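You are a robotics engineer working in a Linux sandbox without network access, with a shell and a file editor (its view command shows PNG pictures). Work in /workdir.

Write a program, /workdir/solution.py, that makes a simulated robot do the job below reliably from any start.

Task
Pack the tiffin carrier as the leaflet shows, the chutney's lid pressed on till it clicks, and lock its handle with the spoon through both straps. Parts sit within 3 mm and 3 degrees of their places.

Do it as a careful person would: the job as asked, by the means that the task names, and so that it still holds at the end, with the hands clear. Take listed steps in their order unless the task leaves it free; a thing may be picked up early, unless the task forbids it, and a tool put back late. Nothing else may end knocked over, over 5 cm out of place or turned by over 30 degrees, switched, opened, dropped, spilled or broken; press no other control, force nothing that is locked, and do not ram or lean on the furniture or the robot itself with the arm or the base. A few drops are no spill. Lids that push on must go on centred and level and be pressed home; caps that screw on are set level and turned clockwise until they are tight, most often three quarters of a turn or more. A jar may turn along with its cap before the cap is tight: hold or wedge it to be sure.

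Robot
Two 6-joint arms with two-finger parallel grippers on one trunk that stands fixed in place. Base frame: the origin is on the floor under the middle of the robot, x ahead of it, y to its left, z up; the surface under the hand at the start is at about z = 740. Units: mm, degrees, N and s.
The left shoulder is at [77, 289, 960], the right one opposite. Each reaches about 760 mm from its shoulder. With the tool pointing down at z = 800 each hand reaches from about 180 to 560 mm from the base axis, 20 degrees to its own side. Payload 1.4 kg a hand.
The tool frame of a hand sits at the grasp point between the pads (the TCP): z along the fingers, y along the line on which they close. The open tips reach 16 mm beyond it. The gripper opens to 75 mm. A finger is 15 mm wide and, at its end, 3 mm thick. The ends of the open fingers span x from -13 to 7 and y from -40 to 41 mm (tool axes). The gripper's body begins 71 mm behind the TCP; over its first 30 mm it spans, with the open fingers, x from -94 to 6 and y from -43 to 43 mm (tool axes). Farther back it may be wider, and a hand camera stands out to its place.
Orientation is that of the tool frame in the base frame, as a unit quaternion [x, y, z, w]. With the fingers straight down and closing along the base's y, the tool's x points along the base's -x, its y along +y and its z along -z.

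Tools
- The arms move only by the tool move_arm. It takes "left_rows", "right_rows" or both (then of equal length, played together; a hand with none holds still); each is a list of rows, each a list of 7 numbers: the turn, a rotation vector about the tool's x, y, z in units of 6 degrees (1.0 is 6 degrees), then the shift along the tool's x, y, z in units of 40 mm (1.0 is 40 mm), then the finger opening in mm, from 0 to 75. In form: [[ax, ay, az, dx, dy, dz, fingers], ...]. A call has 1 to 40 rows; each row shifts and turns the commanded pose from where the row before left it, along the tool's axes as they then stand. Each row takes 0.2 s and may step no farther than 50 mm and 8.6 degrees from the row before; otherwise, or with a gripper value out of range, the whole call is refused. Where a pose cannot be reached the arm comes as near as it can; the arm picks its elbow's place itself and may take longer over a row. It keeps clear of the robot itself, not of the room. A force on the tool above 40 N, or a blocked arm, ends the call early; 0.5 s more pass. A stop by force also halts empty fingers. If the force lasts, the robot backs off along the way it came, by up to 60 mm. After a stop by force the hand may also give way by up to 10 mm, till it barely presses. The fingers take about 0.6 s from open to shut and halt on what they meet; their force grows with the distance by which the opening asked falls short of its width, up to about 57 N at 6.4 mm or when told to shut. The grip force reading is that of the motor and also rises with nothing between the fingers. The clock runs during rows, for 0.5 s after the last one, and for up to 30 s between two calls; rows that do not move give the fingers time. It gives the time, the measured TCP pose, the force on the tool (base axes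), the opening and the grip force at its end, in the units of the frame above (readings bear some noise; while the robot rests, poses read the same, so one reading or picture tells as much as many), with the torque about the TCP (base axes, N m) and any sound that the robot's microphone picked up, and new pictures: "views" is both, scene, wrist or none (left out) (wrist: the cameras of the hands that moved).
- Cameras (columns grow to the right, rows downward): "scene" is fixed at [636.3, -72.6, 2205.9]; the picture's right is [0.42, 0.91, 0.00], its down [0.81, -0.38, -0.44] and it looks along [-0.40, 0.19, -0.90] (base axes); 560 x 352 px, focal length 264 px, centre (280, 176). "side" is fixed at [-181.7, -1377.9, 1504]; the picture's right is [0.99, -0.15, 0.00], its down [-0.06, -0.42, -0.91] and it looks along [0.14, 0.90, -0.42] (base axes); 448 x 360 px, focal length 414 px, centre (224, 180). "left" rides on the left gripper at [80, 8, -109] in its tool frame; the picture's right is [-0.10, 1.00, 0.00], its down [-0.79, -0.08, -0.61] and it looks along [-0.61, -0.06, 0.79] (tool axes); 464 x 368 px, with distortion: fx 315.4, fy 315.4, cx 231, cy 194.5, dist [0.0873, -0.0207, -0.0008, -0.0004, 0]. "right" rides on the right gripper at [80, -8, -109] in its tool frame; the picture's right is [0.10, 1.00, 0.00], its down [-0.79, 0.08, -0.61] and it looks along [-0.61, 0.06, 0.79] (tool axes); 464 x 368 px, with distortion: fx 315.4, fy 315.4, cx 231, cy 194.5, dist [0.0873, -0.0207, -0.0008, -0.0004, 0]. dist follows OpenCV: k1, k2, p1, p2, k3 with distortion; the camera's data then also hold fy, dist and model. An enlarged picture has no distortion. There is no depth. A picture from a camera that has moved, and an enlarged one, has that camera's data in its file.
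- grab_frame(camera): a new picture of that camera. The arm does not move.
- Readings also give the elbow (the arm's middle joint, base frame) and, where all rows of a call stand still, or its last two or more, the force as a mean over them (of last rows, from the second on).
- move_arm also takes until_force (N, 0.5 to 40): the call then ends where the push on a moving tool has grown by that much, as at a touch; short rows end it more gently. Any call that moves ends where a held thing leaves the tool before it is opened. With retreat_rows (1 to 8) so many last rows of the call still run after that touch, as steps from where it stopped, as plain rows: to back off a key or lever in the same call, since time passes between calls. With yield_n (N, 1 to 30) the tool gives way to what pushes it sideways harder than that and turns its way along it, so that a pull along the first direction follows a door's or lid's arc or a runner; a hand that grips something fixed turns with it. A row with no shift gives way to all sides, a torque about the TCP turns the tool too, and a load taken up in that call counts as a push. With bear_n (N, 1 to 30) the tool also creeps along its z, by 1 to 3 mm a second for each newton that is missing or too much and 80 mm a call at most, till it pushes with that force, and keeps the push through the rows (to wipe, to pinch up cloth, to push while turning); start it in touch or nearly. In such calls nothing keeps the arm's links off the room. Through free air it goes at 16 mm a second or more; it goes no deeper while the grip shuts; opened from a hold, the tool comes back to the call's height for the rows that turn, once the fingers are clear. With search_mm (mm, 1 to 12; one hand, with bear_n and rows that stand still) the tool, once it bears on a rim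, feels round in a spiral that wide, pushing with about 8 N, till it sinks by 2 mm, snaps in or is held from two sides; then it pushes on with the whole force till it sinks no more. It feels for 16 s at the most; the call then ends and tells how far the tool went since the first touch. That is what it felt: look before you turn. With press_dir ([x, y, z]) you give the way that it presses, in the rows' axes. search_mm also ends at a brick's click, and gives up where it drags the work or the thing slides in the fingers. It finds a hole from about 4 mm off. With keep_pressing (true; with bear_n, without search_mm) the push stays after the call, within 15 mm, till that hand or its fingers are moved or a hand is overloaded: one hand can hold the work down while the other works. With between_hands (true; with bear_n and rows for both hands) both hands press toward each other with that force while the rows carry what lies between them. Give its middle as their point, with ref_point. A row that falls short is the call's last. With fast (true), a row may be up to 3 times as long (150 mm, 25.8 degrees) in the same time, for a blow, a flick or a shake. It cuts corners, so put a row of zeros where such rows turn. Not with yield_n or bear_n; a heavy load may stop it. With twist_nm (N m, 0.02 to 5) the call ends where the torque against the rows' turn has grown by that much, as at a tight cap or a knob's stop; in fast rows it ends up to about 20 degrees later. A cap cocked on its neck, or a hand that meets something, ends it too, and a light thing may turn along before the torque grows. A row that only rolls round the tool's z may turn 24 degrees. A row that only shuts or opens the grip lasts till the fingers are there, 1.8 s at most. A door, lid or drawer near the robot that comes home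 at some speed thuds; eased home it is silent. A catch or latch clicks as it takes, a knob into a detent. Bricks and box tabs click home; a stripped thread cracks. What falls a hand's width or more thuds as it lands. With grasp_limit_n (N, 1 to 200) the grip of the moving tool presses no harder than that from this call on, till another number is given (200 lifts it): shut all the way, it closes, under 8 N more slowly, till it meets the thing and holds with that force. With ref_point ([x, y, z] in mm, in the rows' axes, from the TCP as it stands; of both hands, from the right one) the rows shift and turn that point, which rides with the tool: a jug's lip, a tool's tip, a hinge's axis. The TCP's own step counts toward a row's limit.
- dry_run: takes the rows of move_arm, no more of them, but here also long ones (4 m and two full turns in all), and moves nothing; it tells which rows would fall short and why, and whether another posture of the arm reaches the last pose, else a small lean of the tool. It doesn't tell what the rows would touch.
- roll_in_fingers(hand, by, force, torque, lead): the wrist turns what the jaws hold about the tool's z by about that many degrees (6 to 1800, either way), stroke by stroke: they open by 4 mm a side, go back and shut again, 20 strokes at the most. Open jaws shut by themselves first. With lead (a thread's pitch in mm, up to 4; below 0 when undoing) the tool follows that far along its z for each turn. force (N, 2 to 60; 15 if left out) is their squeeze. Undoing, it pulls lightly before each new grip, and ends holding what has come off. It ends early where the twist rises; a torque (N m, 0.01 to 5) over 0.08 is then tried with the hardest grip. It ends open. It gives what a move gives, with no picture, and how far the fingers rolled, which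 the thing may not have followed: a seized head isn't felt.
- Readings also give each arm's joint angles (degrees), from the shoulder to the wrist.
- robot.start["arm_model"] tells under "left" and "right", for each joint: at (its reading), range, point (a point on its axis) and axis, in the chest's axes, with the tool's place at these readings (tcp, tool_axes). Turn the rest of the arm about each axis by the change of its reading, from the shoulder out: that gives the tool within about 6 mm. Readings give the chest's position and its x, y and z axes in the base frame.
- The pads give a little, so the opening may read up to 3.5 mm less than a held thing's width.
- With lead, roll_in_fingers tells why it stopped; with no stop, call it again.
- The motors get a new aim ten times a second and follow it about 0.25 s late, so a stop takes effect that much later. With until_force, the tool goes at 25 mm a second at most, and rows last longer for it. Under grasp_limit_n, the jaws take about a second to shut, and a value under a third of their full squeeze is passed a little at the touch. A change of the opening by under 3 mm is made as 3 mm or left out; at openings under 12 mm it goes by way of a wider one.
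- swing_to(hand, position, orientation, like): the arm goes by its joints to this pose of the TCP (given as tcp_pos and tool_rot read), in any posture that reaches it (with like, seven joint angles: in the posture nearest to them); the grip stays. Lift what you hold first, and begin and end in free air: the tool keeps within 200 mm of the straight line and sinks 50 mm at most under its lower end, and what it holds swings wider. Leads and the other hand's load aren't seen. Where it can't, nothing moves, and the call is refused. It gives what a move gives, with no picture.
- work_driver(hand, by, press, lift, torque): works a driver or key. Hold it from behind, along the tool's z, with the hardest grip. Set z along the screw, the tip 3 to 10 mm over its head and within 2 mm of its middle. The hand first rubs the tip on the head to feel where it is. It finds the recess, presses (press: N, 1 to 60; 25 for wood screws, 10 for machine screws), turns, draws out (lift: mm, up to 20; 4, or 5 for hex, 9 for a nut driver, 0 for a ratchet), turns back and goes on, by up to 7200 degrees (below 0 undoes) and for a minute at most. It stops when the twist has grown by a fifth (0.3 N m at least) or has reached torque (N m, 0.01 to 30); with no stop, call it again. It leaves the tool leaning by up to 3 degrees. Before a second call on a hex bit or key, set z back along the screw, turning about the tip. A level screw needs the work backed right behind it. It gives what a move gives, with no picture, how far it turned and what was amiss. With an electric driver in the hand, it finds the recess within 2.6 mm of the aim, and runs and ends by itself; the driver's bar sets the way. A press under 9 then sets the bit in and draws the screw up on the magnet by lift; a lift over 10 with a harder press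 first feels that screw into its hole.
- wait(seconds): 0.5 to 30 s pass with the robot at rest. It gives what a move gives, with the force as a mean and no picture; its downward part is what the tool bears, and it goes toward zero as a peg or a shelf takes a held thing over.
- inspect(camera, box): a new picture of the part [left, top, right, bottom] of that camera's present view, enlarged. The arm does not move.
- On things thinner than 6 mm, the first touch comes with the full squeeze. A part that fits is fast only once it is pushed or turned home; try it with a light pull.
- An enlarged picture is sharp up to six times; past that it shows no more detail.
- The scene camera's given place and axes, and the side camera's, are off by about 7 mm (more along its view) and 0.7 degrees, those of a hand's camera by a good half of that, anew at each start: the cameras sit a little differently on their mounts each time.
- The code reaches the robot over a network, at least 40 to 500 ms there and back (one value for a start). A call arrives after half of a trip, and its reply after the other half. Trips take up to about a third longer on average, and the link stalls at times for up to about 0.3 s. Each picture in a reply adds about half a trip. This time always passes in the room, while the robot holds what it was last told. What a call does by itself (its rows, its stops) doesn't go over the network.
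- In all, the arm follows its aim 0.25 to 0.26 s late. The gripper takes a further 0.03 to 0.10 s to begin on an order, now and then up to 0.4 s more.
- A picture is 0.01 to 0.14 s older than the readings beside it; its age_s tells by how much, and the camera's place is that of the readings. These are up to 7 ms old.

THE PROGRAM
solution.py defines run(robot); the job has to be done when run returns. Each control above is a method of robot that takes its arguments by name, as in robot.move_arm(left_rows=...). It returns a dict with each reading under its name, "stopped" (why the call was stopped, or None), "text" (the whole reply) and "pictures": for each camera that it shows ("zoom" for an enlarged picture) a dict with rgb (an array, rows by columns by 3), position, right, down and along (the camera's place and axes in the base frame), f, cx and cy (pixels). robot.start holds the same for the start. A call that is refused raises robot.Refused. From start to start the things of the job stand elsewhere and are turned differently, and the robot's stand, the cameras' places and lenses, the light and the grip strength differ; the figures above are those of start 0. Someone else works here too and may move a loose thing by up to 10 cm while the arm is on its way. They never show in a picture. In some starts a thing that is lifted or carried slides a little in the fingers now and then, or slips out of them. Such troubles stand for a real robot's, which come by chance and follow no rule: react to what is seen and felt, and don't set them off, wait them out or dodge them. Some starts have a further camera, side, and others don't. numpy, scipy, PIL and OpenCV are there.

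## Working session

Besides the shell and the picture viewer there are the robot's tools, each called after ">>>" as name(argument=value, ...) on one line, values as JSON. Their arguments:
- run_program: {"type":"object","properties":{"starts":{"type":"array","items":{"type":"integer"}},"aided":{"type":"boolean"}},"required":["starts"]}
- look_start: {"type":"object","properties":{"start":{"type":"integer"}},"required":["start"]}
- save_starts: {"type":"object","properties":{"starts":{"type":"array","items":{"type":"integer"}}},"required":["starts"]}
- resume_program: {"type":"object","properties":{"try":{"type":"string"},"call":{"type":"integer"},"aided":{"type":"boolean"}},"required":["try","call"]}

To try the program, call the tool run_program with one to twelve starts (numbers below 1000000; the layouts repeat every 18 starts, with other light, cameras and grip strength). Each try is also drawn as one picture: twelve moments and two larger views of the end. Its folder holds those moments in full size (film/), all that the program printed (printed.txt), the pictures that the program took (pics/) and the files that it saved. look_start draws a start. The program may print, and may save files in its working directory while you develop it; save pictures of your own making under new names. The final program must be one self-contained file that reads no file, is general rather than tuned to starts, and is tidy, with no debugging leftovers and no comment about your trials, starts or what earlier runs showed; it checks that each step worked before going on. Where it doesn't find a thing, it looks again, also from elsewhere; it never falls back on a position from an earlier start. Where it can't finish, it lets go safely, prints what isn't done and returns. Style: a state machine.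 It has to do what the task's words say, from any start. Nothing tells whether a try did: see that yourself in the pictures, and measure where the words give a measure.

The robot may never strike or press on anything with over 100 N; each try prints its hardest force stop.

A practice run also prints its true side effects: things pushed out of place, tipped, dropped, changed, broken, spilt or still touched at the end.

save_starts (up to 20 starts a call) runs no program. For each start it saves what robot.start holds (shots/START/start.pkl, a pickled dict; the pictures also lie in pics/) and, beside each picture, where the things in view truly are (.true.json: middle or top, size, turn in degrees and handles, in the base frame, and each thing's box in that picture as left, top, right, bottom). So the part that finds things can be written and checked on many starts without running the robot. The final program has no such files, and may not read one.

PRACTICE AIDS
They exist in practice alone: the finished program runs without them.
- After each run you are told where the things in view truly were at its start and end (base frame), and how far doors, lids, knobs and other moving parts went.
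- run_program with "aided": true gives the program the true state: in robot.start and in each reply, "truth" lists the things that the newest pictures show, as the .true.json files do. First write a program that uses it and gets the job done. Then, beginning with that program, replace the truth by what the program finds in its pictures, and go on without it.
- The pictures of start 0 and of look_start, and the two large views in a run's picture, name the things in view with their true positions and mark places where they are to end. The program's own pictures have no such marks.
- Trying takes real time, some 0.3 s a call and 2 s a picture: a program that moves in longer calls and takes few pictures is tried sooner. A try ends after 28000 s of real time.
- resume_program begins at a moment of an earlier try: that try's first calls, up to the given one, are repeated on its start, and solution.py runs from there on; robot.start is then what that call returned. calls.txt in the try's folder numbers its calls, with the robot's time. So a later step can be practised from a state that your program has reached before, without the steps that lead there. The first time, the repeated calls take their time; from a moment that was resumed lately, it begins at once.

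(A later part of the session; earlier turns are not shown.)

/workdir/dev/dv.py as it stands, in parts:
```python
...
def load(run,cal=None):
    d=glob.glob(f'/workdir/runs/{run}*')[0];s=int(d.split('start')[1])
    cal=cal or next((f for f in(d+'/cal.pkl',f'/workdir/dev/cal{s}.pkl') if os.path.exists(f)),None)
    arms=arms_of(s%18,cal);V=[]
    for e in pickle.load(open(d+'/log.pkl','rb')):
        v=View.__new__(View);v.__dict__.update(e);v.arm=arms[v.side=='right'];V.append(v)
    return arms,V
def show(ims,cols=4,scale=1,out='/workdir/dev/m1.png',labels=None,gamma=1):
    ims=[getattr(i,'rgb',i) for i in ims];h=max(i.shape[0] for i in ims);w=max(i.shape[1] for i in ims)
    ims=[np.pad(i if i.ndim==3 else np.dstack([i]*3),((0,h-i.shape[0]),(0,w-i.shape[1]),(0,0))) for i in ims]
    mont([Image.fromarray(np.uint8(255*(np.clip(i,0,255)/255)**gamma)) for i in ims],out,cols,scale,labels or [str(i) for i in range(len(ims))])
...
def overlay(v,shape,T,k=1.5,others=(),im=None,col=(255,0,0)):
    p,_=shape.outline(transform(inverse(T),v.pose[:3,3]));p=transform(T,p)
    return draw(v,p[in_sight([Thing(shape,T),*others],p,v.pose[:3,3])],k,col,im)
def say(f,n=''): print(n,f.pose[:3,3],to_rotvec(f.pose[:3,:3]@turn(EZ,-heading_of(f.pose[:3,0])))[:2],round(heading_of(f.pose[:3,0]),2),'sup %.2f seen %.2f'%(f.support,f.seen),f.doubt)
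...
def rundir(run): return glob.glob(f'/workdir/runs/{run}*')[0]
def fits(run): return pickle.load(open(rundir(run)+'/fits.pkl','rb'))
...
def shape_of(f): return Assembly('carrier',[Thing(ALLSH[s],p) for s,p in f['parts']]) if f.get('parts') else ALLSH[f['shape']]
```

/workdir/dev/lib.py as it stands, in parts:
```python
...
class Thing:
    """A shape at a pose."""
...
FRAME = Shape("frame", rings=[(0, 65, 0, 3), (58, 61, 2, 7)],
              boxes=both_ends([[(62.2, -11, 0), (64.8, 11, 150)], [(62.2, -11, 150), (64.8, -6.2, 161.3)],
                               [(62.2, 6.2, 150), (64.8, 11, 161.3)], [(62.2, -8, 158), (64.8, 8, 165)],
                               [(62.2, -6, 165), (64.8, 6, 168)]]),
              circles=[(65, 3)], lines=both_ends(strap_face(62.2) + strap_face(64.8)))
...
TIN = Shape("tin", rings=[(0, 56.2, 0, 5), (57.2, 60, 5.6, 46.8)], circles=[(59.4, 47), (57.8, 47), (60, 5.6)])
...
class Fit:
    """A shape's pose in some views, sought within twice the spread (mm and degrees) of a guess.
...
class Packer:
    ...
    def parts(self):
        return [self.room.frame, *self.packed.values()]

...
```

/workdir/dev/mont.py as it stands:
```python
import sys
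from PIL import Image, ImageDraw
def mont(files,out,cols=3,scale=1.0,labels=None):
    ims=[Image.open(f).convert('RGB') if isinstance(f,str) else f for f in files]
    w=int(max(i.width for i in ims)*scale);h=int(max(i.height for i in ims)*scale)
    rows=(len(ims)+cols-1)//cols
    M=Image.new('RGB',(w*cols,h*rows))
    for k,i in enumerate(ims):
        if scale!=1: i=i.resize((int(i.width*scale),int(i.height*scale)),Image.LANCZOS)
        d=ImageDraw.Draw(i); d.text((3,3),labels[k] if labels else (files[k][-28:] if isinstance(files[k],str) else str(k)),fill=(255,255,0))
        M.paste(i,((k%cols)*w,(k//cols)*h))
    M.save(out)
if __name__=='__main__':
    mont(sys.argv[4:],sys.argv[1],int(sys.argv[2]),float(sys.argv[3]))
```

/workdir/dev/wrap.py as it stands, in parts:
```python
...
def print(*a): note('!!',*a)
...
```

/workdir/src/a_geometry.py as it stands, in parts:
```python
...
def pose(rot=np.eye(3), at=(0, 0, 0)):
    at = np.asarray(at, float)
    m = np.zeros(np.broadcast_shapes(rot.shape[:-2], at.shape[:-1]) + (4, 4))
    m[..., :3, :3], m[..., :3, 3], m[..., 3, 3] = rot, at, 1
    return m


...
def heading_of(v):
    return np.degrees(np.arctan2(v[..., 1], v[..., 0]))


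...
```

```bash
cd /workdir; ls runs/022_start0 | head -30; sed -n 1,110p runs/022_start0/trace.txt | cut -c1-150
```

```text
calls.pkl
calls.txt
film
film.png
fits.pkl
log.pkl
pics
printed.txt
solution.py
state0002_choose.pkl
state0002_fetch.pkl
state0002_orient.pkl
state0022_sight.pkl
state0025_bring.pkl
state0028_lower.pkl
state0060_check.pkl
state0065_choose.pkl
state0067_fetch.pkl
state0084_sight.pkl
state0086_bring.pkl
state0089_lower.pkl
state0114_check.pkl
state0119_choose.pkl
state0121_fetch.pkl
state0141_sight.pkl
state0143_bring.pkl
state0146_lower.pkl
state0162_check.pkl
state0167_choose.pkl
state0168_choose.pkl
2 -- orient 1
2 -- choose 1
2 == MOVE 0 tin l 100,10,0 -87,10,0 m-0.2 
3 fingers l (24,) 24.1 0.1
5 F0 tin [0] [259.9 405.3 739.4] d [0.9 1 0.1 0 0 -0.] sup 0.90 seen 0.53 [0.1 0.1 0.2 0 0 0.]
9 settle 0.8 l [319.1 407.3 814.5] [-0.5 -0.2 -0.5 0.3 -0.2 0.2] F [-1.4 -0.2 0.9]
10 F1 tin [1] [259.4 405.3 739.5] d [-0.5 0 0.1 0 0 0.] sup 0.91 seen 0.44 [0.1 0.1 0.2 0 0 0.]
15 settle 1.4 l [318.2 408.9 799.3] [0.5 -1.2 -0.2 0.2 0.4 -0.] F [-0.4 0.2 -1.7]
16 settle 0.9 l [317.9 410.8 784.7] [0.2 -0.8 0.3 0 0.2 -0.1] F [-0.2 0.1 1.]
17 fingers l (-6.2, 200) 2.9 56.7
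19 settle 1.9 l [318.6 406.6 824.3] [1.7 -1 -0.1 0 -0.1 -0.] F [-0.7 0.1 -3.7]
20 settle 0.7 l [319.2 403.3 849.3] [0.6 0.2 0.1 0 0 0.] F [-0.8 1.1 -3.6]
22 F2 tin [2] [261.3 398.5 804.7] d [0.1 0.5 0.7 -0.5 0.2 0.1] sup 0.96 seen 0.29 [0.3 0.1 0.4 0.2 0.3 0.]
22 -- sight 2
25 F3 carrier [3] [401 45.3 740.] d [0.4 -0.2 0.3 0 0 -0.1] sup 0.97 seen 0.52 [0.2 0.4 0.7 0 0 0.2]
25 -- bring 2
28 F4 tin [4] [401.5 45.4 920.8] d [-0.7 0 0 -0.1 0.2 -0.] sup 0.99 seen 0.29 [0.2 0.1 0.4 0.2 0.2 0.]
28 -- lower 2
29 settle 0.7 l [342.4 47.8 958.2] [0.1 -0.3 -0.2 -0.2 -0.1 -0.2] F [2.1 -4.5 0.6]
31 settle 1.1 l [342.5 47.6 938.] [-0.5 0.6 -0.7 0 0.1 -0.1] F [-0.7 -1 -2.1]
34 settle 1.8 l [342.5 47.6 918.1] [-1 0.9 1.1 0 0.5 0.1] F [-3.1 2.4 -4.1]
37 settle 0.5 l [342.5 47.7 898.1] [0.5 -0.5 0 -0.1 0.2 0.2] F [1.9 -0.2 -1.4]
39 settle 0.8 l [342.5 47.7 878.1] [0.4 -0.1 0.8 -0.1 0.1 -0.] F [-0.8 0.9 -0.4]
41 settle 0.7 l [342.5 47.7 858.1] [0.1 0 -0.4 0 0.3 0.2] F [-4.8 3.9 -2.]
44 settle 0.8 l [342.5 47.8 838.1] [-0.1 -0.1 -0.7 -0.1 0.1 0.] F [1.3 -1.7 -2.5]
46 settle 0.6 l [342.5 47.8 818.2] [0.4 -0.6 0.1 -0.1 0.2 0.2] F [0.9 -1.3 -1.8]
47 settle 1.1 l [342.4 47.8 798.2] [0 0.4 1 -0.2 0 0.2] F [0.1 -1 0.6]
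48 settle 0.8 l [342.4 47.8 798.2] [0.1 0.5 0.8 -0.1 0 -0.1] F [0.1 -0.2 -1.9]
50 settle 2.2 l [342.4 47.8 786.7] [0.8 0.6 1.5 0.1 -0.3 -0.1] F [-1.5 2.5 1.8]
51 fingers l (13,) 12.8 0.0
53 settle 0.8 l [343 48.2 817.7] [0.7 -0.3 -0.3 -0.1 -0.4 -0.] F [2.1 -2.1 0.3]
54 settle 1.4 l [343 48.2 847.2] [0.1 -0.4 1.3 -0.2 -0.5 -0.] F [-0.6 0.6 -2.5]
55 settle 1.9 l [343 48.2 876.7] [1.3 -0.8 1.2 -0.2 -0.3 -0.] F [-2.6 0.5 -1.]
56 settle 0.5 l [343 48.2 906.2] [-0.2 0.5 0 0.1 -0.2 -0.] F [-0.7 0.3 -1.6]
57 settle 1.3 l [343 48.2 935.7] [-0.1 -0.3 -1.2 0.4 0.2 -0.1] F [-0.5 -0.1 -1.9]
58 settle 0.7 l [343 48.2 965.2] [0 0.6 -0.3 0 0.1 0.1] F [-0.6 0.3 -2.6]
60 -- check 3
61 fingers l (75,) 74.9 0.0
65 F5 carrier [5] [401 44.7 739.1] d [0 -0.6 -0.9 0 0 0.2] sup 0.99 seen 0.75 [0.2 0.5 0.6 0 0 0.1]
65 F6 carrier [6] [401.9 45.8 739.3] d [0.8 1.1 0.2 0 0 -0.1] sup 0.94 seen 0.66 [0.4 0.3 0.4 0 0 0.3]
65 F7 tin [5, 6] [401.4 45.9 742.2] d [-0.5 0.7 -0.2 0 -0.5 -0.] sup 0.97 seen 1.56 [0.2 0.2 0.2 0.3 0.3 0.]
65 == PLACED [-1.1 0.6 0.1] t0.5 
65 -- choose 6
67 == MOVE 1 paddu r -20,-5,10 -7,-5,10 m-2.5 
68 fingers r (51,) 50.9 0.0
70 F8 paddu [7] [302.5 -206.9 743.2] d [0.9 -0.5 0 0 0 0.] sup 1.00 seen 1.00 [0.3 0.1 0.6 0 0 0.]
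72 settle 0.7 r [301.1 -212.1 796.4] [-0.5 0.1 0.5 0.2 0 0.2] F [-0.3 0.5 -0.1]
73 F9 paddu [8] [303.2 -206.9 743.3] d [0.7 0 0.1 0 0 -0.] sup 1.00 seen 1.00 [0.3 0.1 0.6 0 0 0.]
75 settle 1.0 r [301 -210.1 781.9] [-0.6 -0.2 -0.8 0.1 -0.1 0.1] F [0.3 -0.5 -1.9]
78 settle 1.1 r [301.3 -208.2 766.8] [1 0.5 -0.1 0 0 0.2] F [-2.3 -0.1 1.4]
79 fingers r (31, 3) 35.6 2.3
81 settle 2.2 r [300.3 -212.5 805.4] [1.1 -1.4 1.3 -0.1 0.4 -0.3] F [-1.1 0.2 -1.6]
82 settle 0.8 r [302.3 -216.6 831.2] [0.7 0.4 0.2 -0.1 0.2 -0.] F [-0.7 1 -0.6]
84 F10 paddu [9] [307.7 -215.3 809.] d [1.2 -0.6 0.8 0 0 -0.] sup 1.00 seen 0.62 [0.5 0.1 0.7 0 0 0.]
84 -- sight 10
86 F11 carrier [10] [401.2 45.7 738.7] d [0.2 0.9 -0.5 0 0 -0.3] sup 0.94 seen 0.35 [0.1 0.1 0.5 0 0 0.3]
86 -- bring 10
89 F12 paddu [11] [377.7 63.1 804.4] d [-0.4 0 0.2 0 0 -0.] sup 1.00 seen 0.64 [0.5 0.1 0.7 0 0 0.]
89 -- lower 10
94 settle 0.7 r [371.2 62.2 817.6] [-0.6 0.2 -0.4 -0.1 -0.1 0.2] F [-1.5 -1.4 -0.5]
97 settle 3.1 r [370.9 62.3 798.4] [-0.9 -0.5 -2.8 -0.4 0.2 -0.] F [-0.8 -1.2 -0.9]
100 settle 1.5 r [371.2 62.2 779.6] [-0.9 -0.1 -1.1 -0.2 0.1 -0.] F [0.6 0.2 -0.3]
105 settle 0.9 r [371.2 62.2 779.6] [-0.5 0.2 -0.7 -0.2 0 0.] F [-0.2 -0.1 1.]
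107 settle 1.0 r [371.2 62.2 769.6] [-0.3 0.6 0.7 0.2 -0.3 0.] F [2.2 1.1 0.8]
108 fingers r (42.5,) 42.7 0.1
110 settle 2.0 r [371.1 62 797.2] [0.9 0.8 1.6 -0.2 0.2 -0.] F [-1.9 -1.9 -0.9]
112 settle 2.5 r [371.1 62 824.6] [-0.8 -0.5 -2.3 -0.1 0.1 -0.] F [-1 -2 -1.2]
114 -- check 11
115 fingers r (75,) 74.7 0.1
119 F13 carrier [12] [401.2 45.5 739.6] d [0 -0.2 0.9 0 0 0.7] sup 0.96 seen 0.41 [0.2 0.1 0.3 0 0 0.5]
119 F14 carrier [13] [401.1 45.6 740.] d [-0.1 0.1 0.4 0 0 -0.4] sup 0.98 seen 0.48 [0.1 0.3 0.2 0 0 0.1]
119 F15 paddu [12, 13] [372.2 62.3 748.] d [-1.6 -1.4 -0.3 0 0 -0.] sup 0.99 seen 1.12 [0.1 0.1 0.2 0 0 0.]
119 == PLACED [0.3 -2 0.4] t0.0 
119 -- choose 13
121 == MOVE 2 paddu l -60,0,-10 19,0,-10 m-9.2 
122 fingers l (51,) 50.8 0.0
124 F16 paddu [14] [223.9 -103.1 743.4] d [-0.1 -0.9 -0.2 0 0 0.] sup 1.00 seen 1.00 [0.1 0.3 0.6 0 0 0.]
129 settle 1.2 l [227.4 -98.5 796.6] [0.3 -0.4 1.1 -0.1 0.1 -0.] F [-2.1 5.3 0.]
130 F17 paddu [15] [224.1 -102.7 743.] d [0.2 0.4 -0.4 0 0 -0.] sup 0.98 seen 1.00 [0.1 0.3 0.6 0 0 0.]
133 settle 0.8 l [226.1 -99.4 782.] [-0.5 0.5 -0.4 0.3 -0.1 -0.1] F [0 -0.7 -0.3]
134 settle 0.9 l [224.6 -99.9 766.4] [0.5 0.5 0.5 0.2 0.1 0.3] F [1.5 0.9 0.6]
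135 fingers l (31, 3) 32.9 4.6
138 settle 0.9 l [227.3 -97 805.] [-0.3 0.8 -0.1 0.3 0.2 -0.1] F [-1.2 1.8 -1.4]
139 settle 1.7 l [231.1 -96.1 830.9] [-1.4 0 -1 0.2 0.1 0.] F [-1.1 -0.2 -2.5]
141 F18 paddu [16] [230.3 -98.3 807.1] d [-0.3 -0.6 0.5 0 0 0.] sup 1.00 seen 0.62 [0.5 0.2 0.7 0 0 0.]
141 -- sight 18
143 F19 carrier [17] [401.2 44.9 739.5] d [0 -0.6 -0.1 0 0 -0.4] sup 0.96 seen 0.41 [0.1 0.1 0.3 0 0 0.2]
143 -- bring 18
146 F20 paddu [18] [386.1 17.6 803.2] d [-0.4 -0.1 0.3 0 0 0.] sup 1.00 seen 0.62 [0.5 0.1 0.7 0 0 0.]
146 -- lower 18
151 settle 0.5 l [381.5 19.2 818.3] [-0.2 -0.1 0.4 0.1 -0.1 0.1] F [-2.7 2 0.4]
153 settle 0.9 l [381.4 19.1 799.5] [0.2 -0.5 0.7 0 -0.1 0.1] F [2.1 -1.4 0.1]
154 settle 1.1 l [381.5 19.2 780.3] [0.6 -0.6 0.5 -0.1 -0.3 0.1] F [-0.4 0.7 1.4]
155 settle 0.8 l [381.5 19.2 780.3] [-0.5 0.1 0.5 0 0 0.1] F [-1.2 0.1 -0.7]
157 settle 0.5 l [381.5 19.2 770.3] [0.3 -0.3 0 -0.1 -0.2 0.1] F [0.6 -0.3 0.3]
158 fingers l (42.5,) 43.0 0.1
159 settle 1.3 l [381.9 18.8 797.8] [0.8 -0.9 -0.4 0 0.1 0.] F [-0.3 0.1 -2.3]
160 settle 0.9 l [381.9 18.8 825.3] [-0.9 -0.2 -0.2 -0.2 -0.2 -0.] F [0.1 0.3 -2.2]
162 -- check 18
163 fingers l (75,) 75.1 0.0
167 F21 carrier [19] [400.3 43.5 739.9] d [-0.9 -1.4 0.3 0 0 3.6] sup 0.86 seen 0.40 [0.2 0.1 0.3 0 0 0.6]
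167 F22 carrier [20] [400.6 44.8 742.5] d [0.3 1.3 2.7 0 0 -2.] sup 0.90 seen 0.54 [0.2 0.1 0.4 0 0 0.4]
167 F23 paddu [19, 20] [384 15.2 746.5] d [-1.7 -0.2 -1.4 0 0 0.] sup 0.93 seen 1.70 [0.1 0.1 0.2 0 0 0.]
167 F24 paddu [19, 20] [367.5 53.7 748.9] d [-3 -5 0.7 0 0 -0.] sup 0.45 seen 1.58 [0.2 0.2 0.5 0 0 0.]
167 F25 paddu [19, 20] [371.8 69.8 748.9] d [1.3 11.1 0.6 0 0 -0.] sup 0.76 seen 1.34 [0.2 0.1 0.3 0 0 0.]
167 == PLACED [0.1 -1.5 -1.5] t0.0 [1]
167 -- choose 21
168 !! Setback: the paddu is not where it was
168 -- recover 41
168 -- choose 41
```

View /workdir/start0/pics/000_side.png

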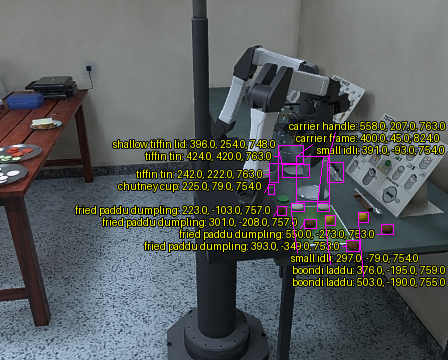

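```bash
cd /workdir/dev; cat sf.py; export OMP_NUM_THREADS=1 OPENBLAS_NUM_THREADS=1; python3 sf.py 022 F21 F22 F25 -c2; cat ../runs/022_start0/printed.txt | tail -30 | cut -c1-200
```

```text
"""sf.py RUN F3 F5 12 ... [-cN] : shows fits (overlay) and plain views"""
from dv import *
run=sys.argv[1];arms,V=load(run);F=fits(run);ims=[];lab=[];cols=3;k=1.2;gam=.7
for a in sys.argv[2:]:
    if a[:2]=='-c': cols=int(a[2:])
    elif a[:2]=='-k': k=float(a[2:])
    elif a[:2]=='-g': gam=float(a[2:])
for a in sys.argv[2:]:
    if a[0]=='F':
        f=F[int(a[1:])]
        for n in f['views']: ims.append(overlay(V[n],shape_of(f),f['pose'],k,[Thing(ALLSH[s],p) for s,p in f['others'] if s in ALLSH]));lab.append(f'{a} v{n}')
    elif a[0]!='-': ims.append(cv2.resize(V[int(a)].rgb,None,fx=k,fy=k,interpolation=cv2.INTER_CUBIC));lab.append(a)
show(ims,min(cols,len(ims)),labels=lab,gamma=gam)
```

View /workdir/dev/m1.png

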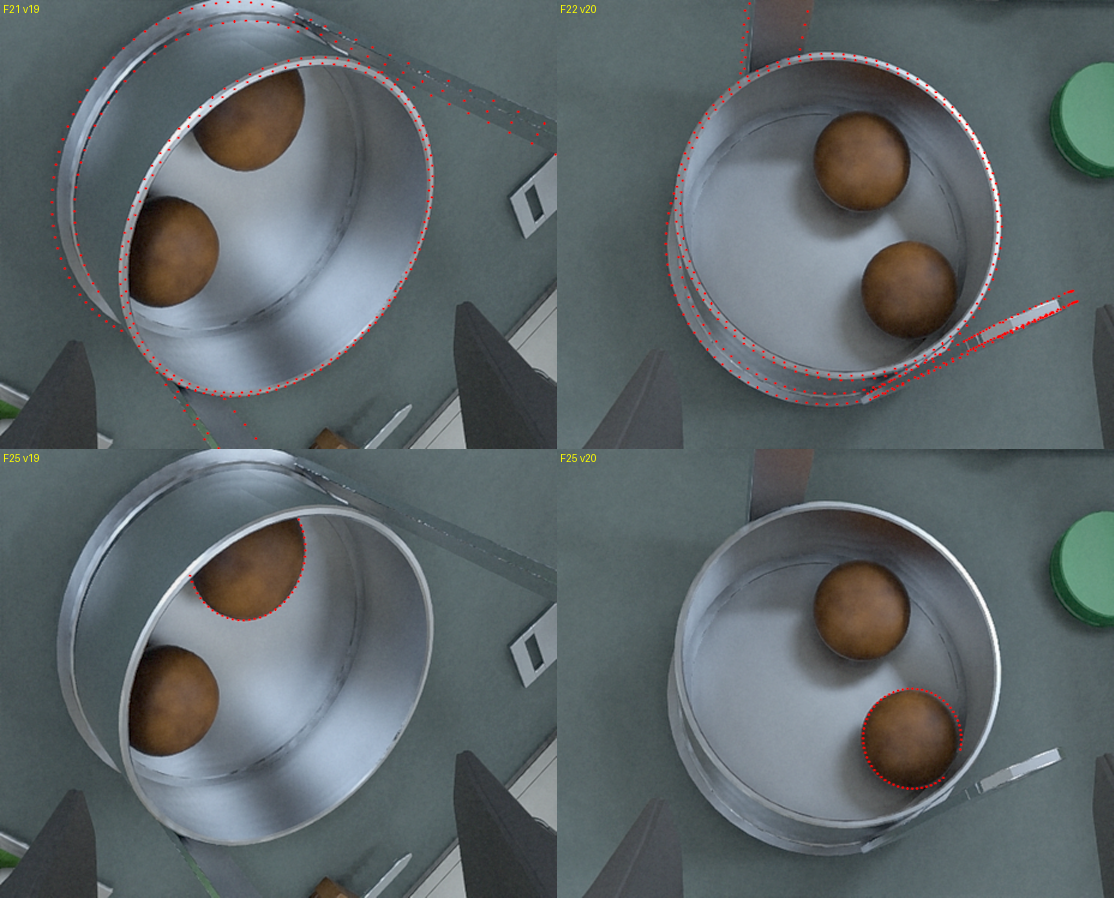

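```bash
cd /workdir/dev; cat dv.py util.py; cat ../src/b_shapes.py; ls ../runs/022_start0/film ../runs/022_start0/pics | head -40
```

```text
import sys,pickle,glob,os,time; sys.path.insert(0,'/workdir/dev')
import lib; from lib import *
from mont import mont
from PIL import Image
np.set_printoptions(suppress=True,linewidth=170,precision=2)
class Rb: pass
def arms_of(s=0,cal=None):
    r=Rb(); r.start=pickle.load(open(f'/workdir/shots/{s}/start.pkl','rb'))
    arms=[Arm(r,h) for h in('left','right')]
    if cal:
        for a,c in zip(arms,pickle.load(open(cal,'rb'))): a.offsets,a.base_error,a.flex,a.mount=c
    return arms
def load(run,cal=None):
    d=glob.glob(f'/workdir/runs/{run}*')[0];s=int(d.split('start')[1])
    cal=cal or next((f for f in(d+'/cal.pkl',f'/workdir/dev/cal{s}.pkl') if os.path.exists(f)),None)
    arms=arms_of(s%18,cal);V=[]
    for e in pickle.load(open(d+'/log.pkl','rb')):
        v=View.__new__(View);v.__dict__.update(e);v.arm=arms[v.side=='right'];V.append(v)
    return arms,V
def show(ims,cols=4,scale=1,out='/workdir/dev/m1.png',labels=None,gamma=1):
    ims=[getattr(i,'rgb',i) for i in ims];h=max(i.shape[0] for i in ims);w=max(i.shape[1] for i in ims)
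    ims=[np.pad(i if i.ndim==3 else np.dstack([i]*3),((0,h-i.shape[0]),(0,w-i.shape[1]),(0,0))) for i in ims]
    mont([Image.fromarray(np.uint8(255*(np.clip(i,0,255)/255)**gamma)) for i in ims],out,cols,scale,labels or [str(i) for i in range(len(ims))])
def draw(v,pts,k=2,col=(255,0,0),im=None,line=False):
    im=cv2.resize(v.rgb,None,fx=k,fy=k,interpolation=cv2.INTER_CUBIC) if im is None else im
    u=np.round(((v.project(np.asarray(pts,float))+.5)*k-.5)*16).astype(np.int32)
    if line: cv2.polylines(im,[u],False,col,1,cv2.LINE_AA,4)
    else:
        for p in u: cv2.circle(im,tuple(map(int,p)),10,col,-1,cv2.LINE_AA,4)
    return im
def rect(v,T,xr,yr,res=.2,step=10,gamma=.6):
    """warp onto plane z=0 of pose T, x to the right, y up; with grid ticks"""
    xs=np.arange(xr[0],xr[1],res);ys=np.arange(yr[1],yr[0],-res);X,Y=np.meshgrid(xs,ys)
    u=v.project(transform(T,np.c_[X.ravel(),Y.ravel(),0*X.ravel()])).reshape(*X.shape,2).astype(np.float32)
    im=cv2.remap(v.rgb,u,None,cv2.INTER_CUBIC);im=np.uint8(255*(im/255)**gamma);o=im.copy()
    for x in range(int(np.ceil(xr[0]/step))*step,int(xr[1]),step):
        c=int(round((x-xr[0])/res));cv2.line(o,(c,0),(c,9999),(255,0,0),1);cv2.putText(im,str(x),(c+1,im.shape[0]-3),0,.35,(255,255,0));cv2.putText(o,str(x),(c+1,im.shape[0]-3),0,.35,(255,255,0))
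    for y in range(int(np.ceil(yr[0]/step))*step,int(yr[1]),step):
        c=int(round((yr[1]-y)/res));cv2.line(o,(0,c),(9999,c),(255,0,0),1);cv2.putText(im,str(y),(0,c-1),0,.35,(255,255,0));cv2.putText(o,str(y),(0,c-1),0,.35,(255,255,0))
    return cv2.addWeighted(im,.75,o,.25,0)
def plane(x,y,at=(0,0,0)): return pose(np.array([x,y,np.cross(x,y)]).T,at)
def overlay(v,shape,T,k=1.5,others=(),im=None,col=(255,0,0)):
    p,_=shape.outline(transform(inverse(T),v.pose[:3,3]));p=transform(T,p)
    return draw(v,p[in_sight([Thing(shape,T),*others],p,v.pose[:3,3])],k,col,im)
def say(f,n=''): print(n,f.pose[:3,3],to_rotvec(f.pose[:3,:3]@turn(EZ,-heading_of(f.pose[:3,0])))[:2],round(heading_of(f.pose[:3,0]),2),'sup %.2f seen %.2f'%(f.support,f.seen),f.doubt)
import json
SURV={0:'011_start0',7:'011_start7',**{s:f'012_start{s}' for s in(3,4,8,11,13,17)}}
def truth(s):
    seen={}
    for f in glob.glob(f'/workdir/shots/{s%18}/pics/*.true.json'):
        for t in json.load(open(f))['things']: seen[tuple(t['centre'])]=t
    K=dict(frame=FRAME,tin=TIN,lid=LID,dumpling=PADDU,idli=IDLI,laddu=LADDU,cup=CUP,handle=HANDLE)
    return [Thing(K[t['name'].split()[-1]],upright(np.array(t['centre'])-[0,0,t['size'][2]/2],t['yaw'])) for t in seen.values()]
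SH={s.name:s for s in COLOURS}
def things_of(s): return [Thing(SH[n],p) for n,p in pickle.load(open(f'/workdir/dev/things{s}.pkl','rb'))]
exec(open('/workdir/dev/util.py').read())
def scene(s):
    arms=arms_of(s%18);room=Room(arms);load_scene(arms,room,s)
    for a in arms: a.q=PARKED.copy()
    return arms,room
def hpr(T):
    h,r,p=Rotation.from_matrix(T[:3,:3]@FINGERS_DOWN).as_euler('ZXY',degrees=True);return [round(h),round(-p),round(r)]
def rundir(run): return glob.glob(f'/workdir/runs/{run}*')[0]
def fits(run): return pickle.load(open(rundir(run)+'/fits.pkl','rb'))
ALLSH={s.name:s for s in vars(lib).values() if isinstance(s,Shape)}
def shape_of(f): return Assembly('carrier',[Thing(ALLSH[s],p) for s,p in f['parts']]) if f.get('parts') else ALLSH[f['shape']]
import pickle, os
PARK=np.array([-25,-10,90,60,90,0.])
LOG=[]
def calibrated(robot,s):
    arms=[Arm(robot,h) for h in('left','right')]
    for a,c in zip(arms,pickle.load(open(f'/workdir/dev/cal{s}.pkl','rb'))): a.offsets,a.base_error,a.flex,a.mount=c
    return arms
def keep(v,tag,**kw):
    LOG.append(dict({k:x for k,x in v.__dict__.items() if k!='arm'},side=v.arm.side,tag=tag,**kw));return v
def save(): pickle.dump(LOG,open('log.pkl','wb'))
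def zoom(a,p,r,tag,**kw):
    cam=a.pose@a.mount;l=transform(inverse(cam),np.array(p,float));f=l[:2]/l[2];r2=f@f
    u=315.4*f*(1+.0873*r2-.0207*r2*r2)+[231,194.5];h=max(31,315.4*r/l[2])*np.array([1.26,1])
    return keep(a.look(np.r_[np.maximum(u-h,0),np.minimum(u+h,[464,368])]),tag,**kw)
def viewq(a,target,eye,zmin=950,n=30000,seed=0):
    rng=np.random.default_rng(seed);target=np.array(target,float)
    E=eye+rng.normal(size=(n,3))*rng.uniform(0,80,(n,1));d=unit(target-E)
    l=unit(np.c_[rng.uniform(-.4,.4,n),rng.uniform(-.42,-.25,n),np.ones(n)])
    def basis(z,x): x=unit(x-z*(x*z).sum(-1,keepdims=True));return np.stack([x,np.cross(z,x),z],-1)
    T=pose(basis(d,rng.normal(size=(n,3)))@basis(l,EX).swapaxes(1,2),E)@inverse(a.mount)
    q=a.chain.backward(T);ok=(a.chain.margin(q)>8)&(transform(T,[[0,0,16],[-94,0,-71],[100,0,-109],[-44,0,-200]])[:,:,2].min(1)>zmin)
    i=np.argmin(np.where(ok,length(E-eye)+.2*np.nan_to_num(np.abs(q-a.q).max(1)),1e9));return a.joints_for(T[i])
def safe_swing(a,q,zmin=940):
    for via in ([],[np.r_[(q[0]+a.q[0])/2,-10,80,50,90,(q[5]+a.q[5])/2]]):
        z=a.chain.forward(joint_path([a.q,*via,q],4))[:,2,3]
        if z.min()>=min(zmin,z[0],z[-1])-1: break
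    a.swing(*via,q);a.robot.wait(seconds=.5)
def load_scene(arms,room,s):
    d=pickle.load(open(f'/workdir/dev/scene{s}.pkl','rb'));SH={x.name:x for x in COLOURS}
    for a,c in zip(arms,d['arms']): a.__dict__.update(c)
    room.things=[Thing(SH[n],p) for n,p in d['things']];room.bare=d['bare'];room.frame=room.things[0];room.floor=TABLE_Z
    room.fixtures[1:]=[Thing(Shape('leaflet',boxes=d['leaf'][0]),d['leaf'][1])]
def _named():
    g=globals();return {n:o for n,o in g.items() if isinstance(o,Shape) or isinstance(o,type) and o.__module__==Shape.__module__}
def dump_state(obj,f,robot):
    ids={id(o):n for n,o in _named().items()};ids[id(robot)]='robot'
    class Pk(pickle.Pickler):
        def persistent_id(s,o): return ids.get(id(o))
    with open(f,'wb') as h: Pk(h).dump(obj)
def load_state(f,robot=None):
    d=dict(_named(),robot=robot)
    class U(pickle.Unpickler):
        def persistent_load(s,n): return d[n]
    return U(open(f,'rb')).load()
# ----------------------------------------------------------------------------------------------
# Shapes: solids for clearances and outlines for finding things. Origins are under their middles.
# ----------------------------------------------------------------------------------------------

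def around(count):
    angles = np.linspace(0, 2 * np.pi, count, endpoint=False)
    return np.c_[np.cos(angles), np.sin(angles), np.zeros(count)]


def along(a, b, spacing):
    count = max(1, round(length(np.subtract(b, a)) / spacing))
    return np.linspace(a, b, 2 * count + 1)[1::2]


def beyond(*excess):
    """Signed distance from a solid, given how far a point lies outside it along each of its axes."""
    return np.sqrt(sum(np.maximum(e, 0) ** 2 for e in excess)) + np.minimum(reduce(np.maximum, excess), 0)


class Shape:
    """rings: (inner radius, outer radius, foot, top); boxes: (corner, corner); rods: (end, end,
    radius); balls, a little flat below and above: (middle, radii). Sharp edges are circles:
    (radius, height) and lines: corners."""

    def __init__(self, name, rings=(), boxes=(), rods=(), balls=(), circles=(), lines=(), spacing=4, soft=False):
        self.name, self.rings, self.soft = name, rings, soft
        self.boxes = [np.sort(np.array(box, float), axis=0) for box in boxes]
        self.rods = [(np.array(a, float), np.array(b, float), radius) for a, b, radius in rods]
        self.balls = [np.array(ball, float) for ball in balls]
        self.edges = []
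        for radius, z in circles:
            spokes = around(int(32 + radius))
            self.edges.append((radius * spokes + z * EZ, np.cross(EZ, spokes)))
        for a, b in (pair for line in lines for pair in itertools.pairwise(np.array(line, float))):
            self.edges.append((along(a, b, spacing * np.clip(length(b - a) / 40, 0.4, 2)), unit(b - a)))
        skin = [outer * around(int(8 + outer)) + z * EZ for _, outer, foot, top in rings
                for z in np.linspace(top, foot, 1 + int((top - foot + 12) / 18))]
        skin += [(inner or outer / 2) * around(int(8 + inner)) + top * EZ for inner, outer, _, top in rings]
        skin += [grid(*(np.linspace(a, b, 2 + int((b - a) / 9)) for a, b in box.T)) for box in self.boxes]
        skin += [along(a, b, 8) + radius * way for a, b, radius in self.rods for way in (EY, -EY, EZ)]
        globe = np.vstack([np.cos(a) * around(int(1 + 27 * np.cos(a))) + np.sin(a) * EZ
                           for a in np.radians([-90, -40, 0, 18, 36, 54, 72])])
        self.skin = np.vstack(skin + [middle + radii * globe for middle, radii in self.balls])
        self.middle = (self.skin.min(0) + self.skin.max(0)) / 2
        self.size, self.top = length(self.skin - self.middle).max(), self.skin[:, 2].max()
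        self.radius = length(self.skin[:, :2]).max()

    def distance(self, points):
        """Signed distance of points from the solid."""
        x, y, z = np.moveaxis(points, -1, 0)
        r, gaps = np.hypot(x, y), []
        for inner, outer, foot, top in self.rings:
            gaps.append(beyond(np.maximum((inner or -outer) - r, r - outer), np.maximum(foot - z, z - top)))
        for box in self.boxes:
            gaps.append(beyond(*(np.maximum(a - v, v - b) for v, (a, b) in zip((x, y, z), box.T))))
        for a, b, radius in self.rods:
            way = unit(b - a)
            s = (points - a) @ way
            gaps.append(beyond(length(points - a - s[..., None] * way) - radius, np.maximum(-s, s - length(b - a))))
        for middle, radii in self.balls:
            scaled = (points - middle) / radii + 1e-9
            level = length(scaled)
            gaps.append(level * (level - 1) / length(scaled / radii))
        return np.min(gaps, axis=0)

    def outline(self, eye):
        """Points on the edges and silhouettes as seen from the eye, with their tangents."""
        parts = list(self.edges)
        for a, b, radius in self.rods:
            side = radius * unit(np.cross(b - a, eye - a))
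            parts += [(along(a, b, 4) + way * side, unit(b - a)) for way in (1, -1)]
        for middle, radii in self.balls:
            toward = (eye - middle) / radii
            far, first = length(toward), unit(np.cross(toward, [1, 0.01, 0]))
            spokes = around(64)[:, :2] @ [first, np.cross(toward / far, first)]
            rim = toward / far**2 + np.sqrt(1 - far**-2) * spokes
            tangents, flat = np.cross(toward, spokes), middle[2] / radii[2]
            cut = np.abs(rim[:, 2]) > flat
            rim[cut] = np.c_[np.sqrt(1 - flat**2) * unit(rim[cut, :2]), flat * np.sign(rim[cut, 2])]
            tangents[cut] = np.cross(EZ, rim[cut])
            parts.append((middle + radii * rim, unit(radii * tangents)))
        return np.vstack([p for p, _ in parts]), np.vstack([t + 0 * p for p, t in parts])


def both_ends(items):
    """Corners or ends of items at +x, and their mirror images at -x."""
    return [[np.multiply(p, [way, 1, 1]) if np.ndim(p) else p for p in item] for way in (1, -1) for item in items]


class Thing:
    """A shape at a pose."""

    def __init__(self, shape, at):
        self.shape, self.pose = shape, at

    @property
    def middle(self):
        return transform(self.pose, self.shape.middle)

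    @property
    def skin(self):
        return transform(self.pose, self.shape.skin)

    def distance(self, points):
        return self.shape.distance((points - self.pose[:3, 3]) @ self.pose[:3, :3])


class Assembly:
    """The joint shape of some things, in the axes of the first of them."""

    soft = False

    def __init__(self, name, things):
        self.name = name
        self.parts = [Thing(thing.shape, inverse(things[0].pose) @ thing.pose) for thing in things]
        self.skin = np.vstack([part.skin for part in self.parts])
        self.middle = (self.skin.min(0) + self.skin.max(0)) / 2
        self.size = length(self.skin - self.middle).max()

    def distance(self, points):
        return gap_to(self.parts, points, 40)

    def outline(self, eye):
        points, tangents = [], []
        for part in self.parts:
            if not part.shape.soft:
                own_points, own_tangents = part.shape.outline(transform(inverse(part.pose), eye))
                points.append(transform(part.pose, own_points))
                tangents.append(own_tangents @ part.pose[:3, :3].T)
        return np.vstack(points), np.vstack(tangents)


def gap_to(things, points, most):
    """Distance of each point from the nearest of the things, up to a most."""
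    gaps = np.full(points.shape[:-1], float(most))
    squares = np.einsum("...i,...i", points, points)
    for thing in things:
        middle = thing.middle
        near = squares - 2 * points @ middle + middle @ middle < (thing.shape.size + most) ** 2
        if near.any():
            gaps[near] = np.minimum(gaps[near], thing.distance(points[near]))
    return gaps


def in_sight(things, points, eye):
    """Which points the eye sees past the things."""
    ways, ends = unit(eye - points), length(eye - points)
    gone, clear = np.full(ends.shape, 0.6), np.ones(ends.shape, bool)
    for count in range(36):
        going = clear & (gone < ends)
        gaps = gap_to(things, (points + gone[..., None] * ways)[going], 40)
        clear[going] = gaps > -0.12
        gone[going] += np.maximum(gaps + 0.3, 0.6 + 0.03 * count)
    return clear


../runs/022_start0/film:
00_0s.png
01_26s.png
02_58s.png
03_80s.png
04_105s.png
05_139s.png
06_193s.png
07_242s.png
08_304s.png
09_410s.png
10_556s.png
11_714s.png

../runs/022_start0/pics:
000_left.json
000_left.png
000_right.json
000_right.png
000_scene.json
000_scene.png
000_side.json
000_side.png
007_zoom.json
007_zoom.png
013_zoom.json
013_zoom.png
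028_left.json
028_left.png
032_zoom.json
032_zoom.png
036_left.json
036_left.png
081_zoom.json
081_zoom.png
083_zoom.json
083_zoom.png
090_zoom.json
090_zoom.png
094_zoom.json
```

```bash
cd /workdir/dev; export OMP_NUM_THREADS=1 OPENBLAS_NUM_THREADS=1; cat > t17.py <<'E'
from dv import *
arms,V=load('022');F=fits('022')
f=F[21];sh=shape_of(f)
for vs in([19],[20],[19,20]):
    g=Fit(sh,f['guess'],[V[i] for i in vs],[4,4,1.2,0,0,8]);say(g,vs)
print(f['guess'][:3,3],heading_of(f['guess'][:3,0]))
show([V[i] for i in(17,18)]+[overlay(V[i],sh,g.pose,1) for i in(19,20)],2)
C=pickle.load(open(rundir('022')+'/calls.pkl','rb'))
for i in range(141,167): print(i+1,C[i][0],[k for k in C[i][1]][:1],len(list(C[i][1].values())[0]),C[i][2].get('left_force'),C[i][2].get('time'))
E
python3 t17.py
```

```text
[19] [400.27  43.39 739.9 ] [0. 0.] -71.58 sup 0.86 seen 0.41 [0.25 0.1  0.3  0.   0.   0.61]
[20] [399.71  43.37 740.04] [0. 0.] -82.7 sup 0.82 seen 0.51 [0.16 0.15 0.45 0.   0.   0.37]
[19, 20] [400.24  43.49 740.08] [0. 0.] -70.31 sup 0.80 seen 0.96 [0.13 0.1  0.21 0.   0.   0.76]
[401.2   44.93 739.53] -76.94147894774053
142 move_arm ['left_rows'] 24 [5.3, -3.2, 1.0] 265.9
143 inspect ['camera'] 4 None None
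144 move_arm ['left_rows'] 12 [-5.1, 3.6, -1.2] 269.5
145 move_arm ['left_rows'] 7 [-0.8, 0.5, 0.6] 271.5
146 grab_frame ['camera'] 4 None None
147 move_arm ['left_rows'] 4 [2.0, 0.2, -0.2] 273.1
148 move_arm ['left_rows'] 3 [-1.8, 0.2, -1.4] 274.3
149 move_arm ['left_rows'] 3 [1.3, 0.3, -0.4] 275.6
150 move_arm ['left_rows'] 3 [-3.5, 2.4, 0.8] 276.8
151 move_arm ['left_rows'] 3 [-2.7, 2.0, 0.4] 278.0
152 move_arm ['left_rows'] 6 [0.1, 0.5, 1.1] 279.8
153 move_arm ['left_rows'] 3 [2.1, -1.4, 0.1] 281.0
154 move_arm ['left_rows'] 6 [-0.4, 0.7, 1.4] 282.8
155 move_arm ['left_rows'] 3 [-1.2, 0.1, -0.7] 284.0
156 move_arm ['left_rows'] 5 [-0.4, 0.8, 2.1] 285.7
157 move_arm ['left_rows'] 3 [0.6, -0.3, 0.3] 286.9
158 move_arm ['left_rows'] 5 [-0.7, 0.4, 0.2] 288.7
159 move_arm ['left_rows'] 8 [-0.3, 0.1, -2.3] 290.9
160 move_arm ['left_rows'] 8 [0.1, 0.3, -2.2] 293.1
161 move_arm ['left_rows'] 3 [-5.6, 3.5, -0.3] 294.3
162 move_arm ['left_rows'] 9 [-3.9, 2.4, -2.6] 296.7
163 move_arm ['left_rows'] 5 [-0.8, -0.2, -2.3] 298.6
164 move_arm ['left_rows'] 18 [-1.6, 3.0, 0.3] 303.8
165 inspect ['camera'] 4 None None
166 move_arm ['left_rows'] 35 [-0.9, -0.2, 0.6] 312.6
167 inspect ['camera'] 4 None None
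```

View /workdir/dev/m1.png

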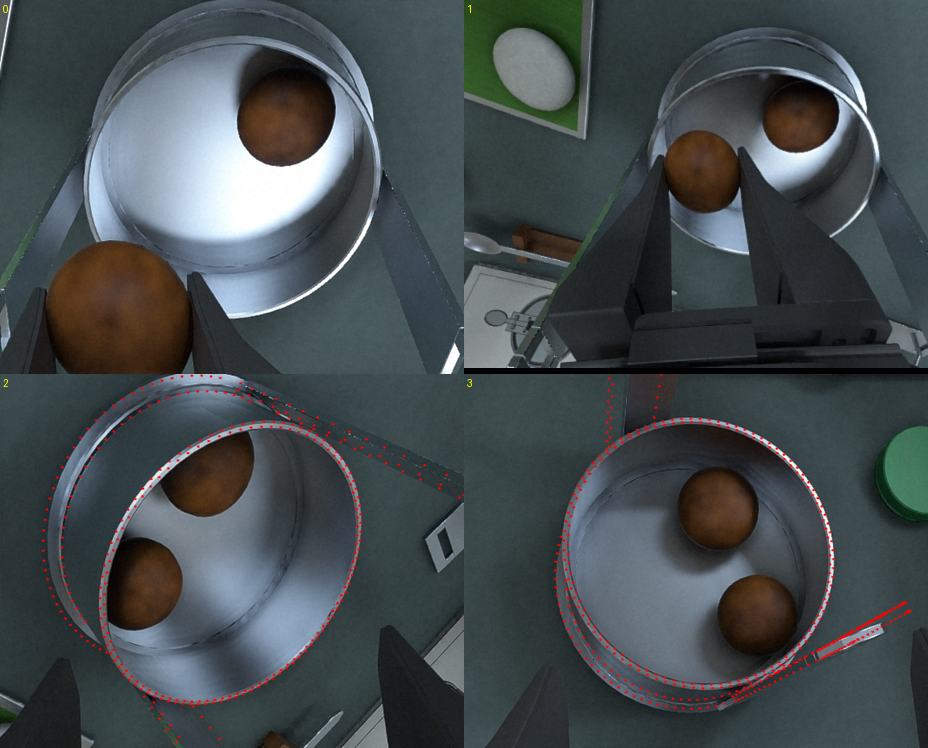

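```bash
cd /workdir/dev; export OMP_NUM_THREADS=1 OPENBLAS_NUM_THREADS=1; cat > t17.py <<'E'
from dv import *
arms,V=load('022');F=fits('022')
f=F[21];sh=shape_of(f)
T=f['guess']@sh.parts[1].pose
for vs in([17],[19],[20],[19,20]):
    t=Fit(TIN,T,[V[i] for i in vs],[3,3,1.5,2,2,0],[Thing(FRAME,f['guess'])]);say(t,('tin',vs))
    g=Fit(FRAME,f['guess'],[V[i] for i in vs],[3,3,1.2,1,1,4],[Thing(TIN,t.pose)]);say(g,vs)
print(f['guess'][:3,3],heading_of(f['guess'][:3,0]),T[:3,3])
show([overlay(V[i],TIN,t.pose,1.3,im=overlay(V[i],FRAME,g.pose,1.3,[Thing(TIN,t.pose)]),col=(0,255,0)) for i in(19,20)],2)
for i in (17,18,19,20): print(V[i].q if hasattr(V[i],'q') else '',V[i].pose[:3,3])
E
python3 t17.py; cat ../src/d_view.py
```

```text
('tin', [17]) [400.88  46.3  743.31] [1.02 0.08] 93.05 sup 0.83 seen 0.72 [0.18 0.13 0.44 0.4  0.3  0.  ]
[17] [401.    45.18 739.46] [0.08 0.1 ] -77.06 sup 0.98 seen 0.29 [0.14 0.11 0.36 0.08 0.1  0.23]
('tin', [19]) [400.17  44.87 743.3 ] [0.28 0.41] 93.04 sup 0.98 seen 0.80 [0.28 0.1  0.33 0.21 0.17 0.  ]
[19] [400.63  45.72 739.75] [0.   0.48] -77.22 sup 0.94 seen 0.18 [0.5  0.25 0.56 0.2  0.44 0.47]
('tin', [20]) [399.93  44.74 743.54] [-0.03  0.9 ] 93.05 sup 0.99 seen 0.77 [0.15 0.18 0.47 0.37 0.39 0.  ]
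[20] [400.25  45.56 739.39] [0.07 0.72] -76.26 sup 0.94 seen 0.41 [0.36 0.17 1.02 0.09 0.28 0.25]
('tin', [19, 20]) [400.09  44.77 743.36] [0.11 0.52] 93.05 sup 0.97 seen 1.57 [0.11 0.1  0.17 0.24 0.18 0.  ]
[19, 20] [400.4   45.71 740.24] [0.18 0.33] -76.76 sup 0.94 seen 0.58 [0.3  0.12 0.51 0.08 0.28 0.24]
[401.2   44.93 739.53] -76.94147894774053 [401.59  46.12 742.62]
[34.36 33.72 73.22 65.   84.44 53.74] [ 301.63   14.42 1033.63]
[34.62 39.81 87.08 45.52 84.51 53.44] [303.43  15.28 932.51]
[ 55.93  38.64  77.47  65.06 119.54  18.64] [234.76  41.83 970.74]
[ 5.77 37.73 77.71 78.68 51.32 91.44] [ 462.2   130.88 1078.95]
# ----------------------------------------------------------------------------------------------
# Pictures
# ----------------------------------------------------------------------------------------------

def camera_pose(picture):
    axes = np.array([picture["right"], picture["down"], picture["along"]]).T
    return pose(Rotation.from_matrix(axes).as_matrix(), picture["position"])


class View:
    """A picture from a hand camera with the state of the arm that took it."""

    def __init__(self, arm, picture):
        self.arm, self.rgb = arm, np.ascontiguousarray(picture["rgb"], np.uint8)
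        self.focal = picture["f"]
        self.centre = np.array([picture["cx"], picture["cy"]]) - 0.5
        self.lens = np.array(picture.get("dist", np.zeros(5)), float)
        self.q = arm.chain.backward(camera_pose(picture) @ inverse(arm.read_mount))
        self.play, self.width = arm.play.copy(), arm.width
        self.place()

    def place(self, slack=0.0):
        self.hand = self.arm.pose_at(self.q, self.play + slack)
        self.pose = self.hand @ self.arm.mount

    @cached_property
    def free(self):
        return past_hand(self, int(2 + self.focal / 130)).astype(np.float32)

    @cached_property
    def smooth(self):
        return cv2.GaussianBlur(self.rgb.astype(np.float32), (0, 0), 0.7)

    @cached_property
    def grain(self):
        """The edge strength that noise alone gives."""
        strips = cv2.blur(self.smooth, (1, 7))
        return max(0.8, np.percentile(length(strips[:, 2:] - strips[:, :-2]), 35))

    def tints(self, pixels):
        """Logarithms of red over green, blue over green, and green, all relative to the table's."""
        red, green, blue = np.moveaxis(np.log((sample(self.smooth, pixels) + 1) / self.arm.table_colour), -1, 0)
        return np.stack([red - green, blue - green, green], -1)

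    def project(self, points):
        """Pixels of points; far outside the picture for those behind or beside the camera."""
        local = transform(inverse(self.pose), points)
        flat = np.clip(local[..., :2] / np.maximum(local[..., 2:], 1e-3), -1.25, 1.25)
        x, y = flat[..., 0], flat[..., 1]
        k1, k2, p1, p2, _ = self.lens
        r2 = x * x + y * y
        grow = 1 + k1 * r2 + k2 * r2 * r2 + 2 * p1 * y + 2 * p2 * x
        return self.focal * np.stack([x * grow + p2 * r2, y * grow + p1 * r2], -1) + self.centre

    def flatten(self, pixels):
        """Undistorted picture coordinates, as seen at unit depth."""
        flat = (np.reshape(pixels, (-1, 1, 2)) - self.centre) / self.focal
        return cv2.undistortPoints(flat, np.eye(3), self.lens)[:, 0]

    def rays(self, pixels):
        flat = self.flatten(pixels)
        return unit(np.c_[flat, np.ones(len(flat))]) @ self.pose[:3, :3].T

    def on_level(self, pixels, z):
        rays, eye = self.rays(pixels), self.pose[:3, 3]
        return eye + rays * ((z - eye[2]) / np.minimum(rays[:, 2:], -1e-3))

    def shows(self, pixels, border=2):
        size = np.array(self.rgb.shape[1::-1])
        return np.all((pixels >= border) & (pixels <= size - 1 - border), axis=-1) & (sample(self.free, pixels) > 0.99)


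def sample(image, pixels):
    """Bilinear samples of an image at an array of pixels."""
    flat = pixels.reshape(-1, 2).astype(np.float32)
    padded = np.resize(flat, (len(flat) // 1024 + 1, 1024, 2))
    values = cv2.remap(image, padded, None, cv2.INTER_LINEAR, borderMode=cv2.BORDER_REPLICATE)
    return values.reshape((-1,) + image.shape[2:])[:len(flat)].reshape(pixels.shape[:-1] + image.shape[2:])


def nearest_point(eyes, rays):
    """The point nearest to some rays, and how well they fix it."""
    across = np.eye(3) - rays[:, :, None] * rays[:, None, :]
    total = across.sum(0) + 1e-9 * np.eye(3)
    return np.linalg.solve(total, np.einsum("nij,nj->i", across, eyes)), np.linalg.eigvalsh(total)[0]
```

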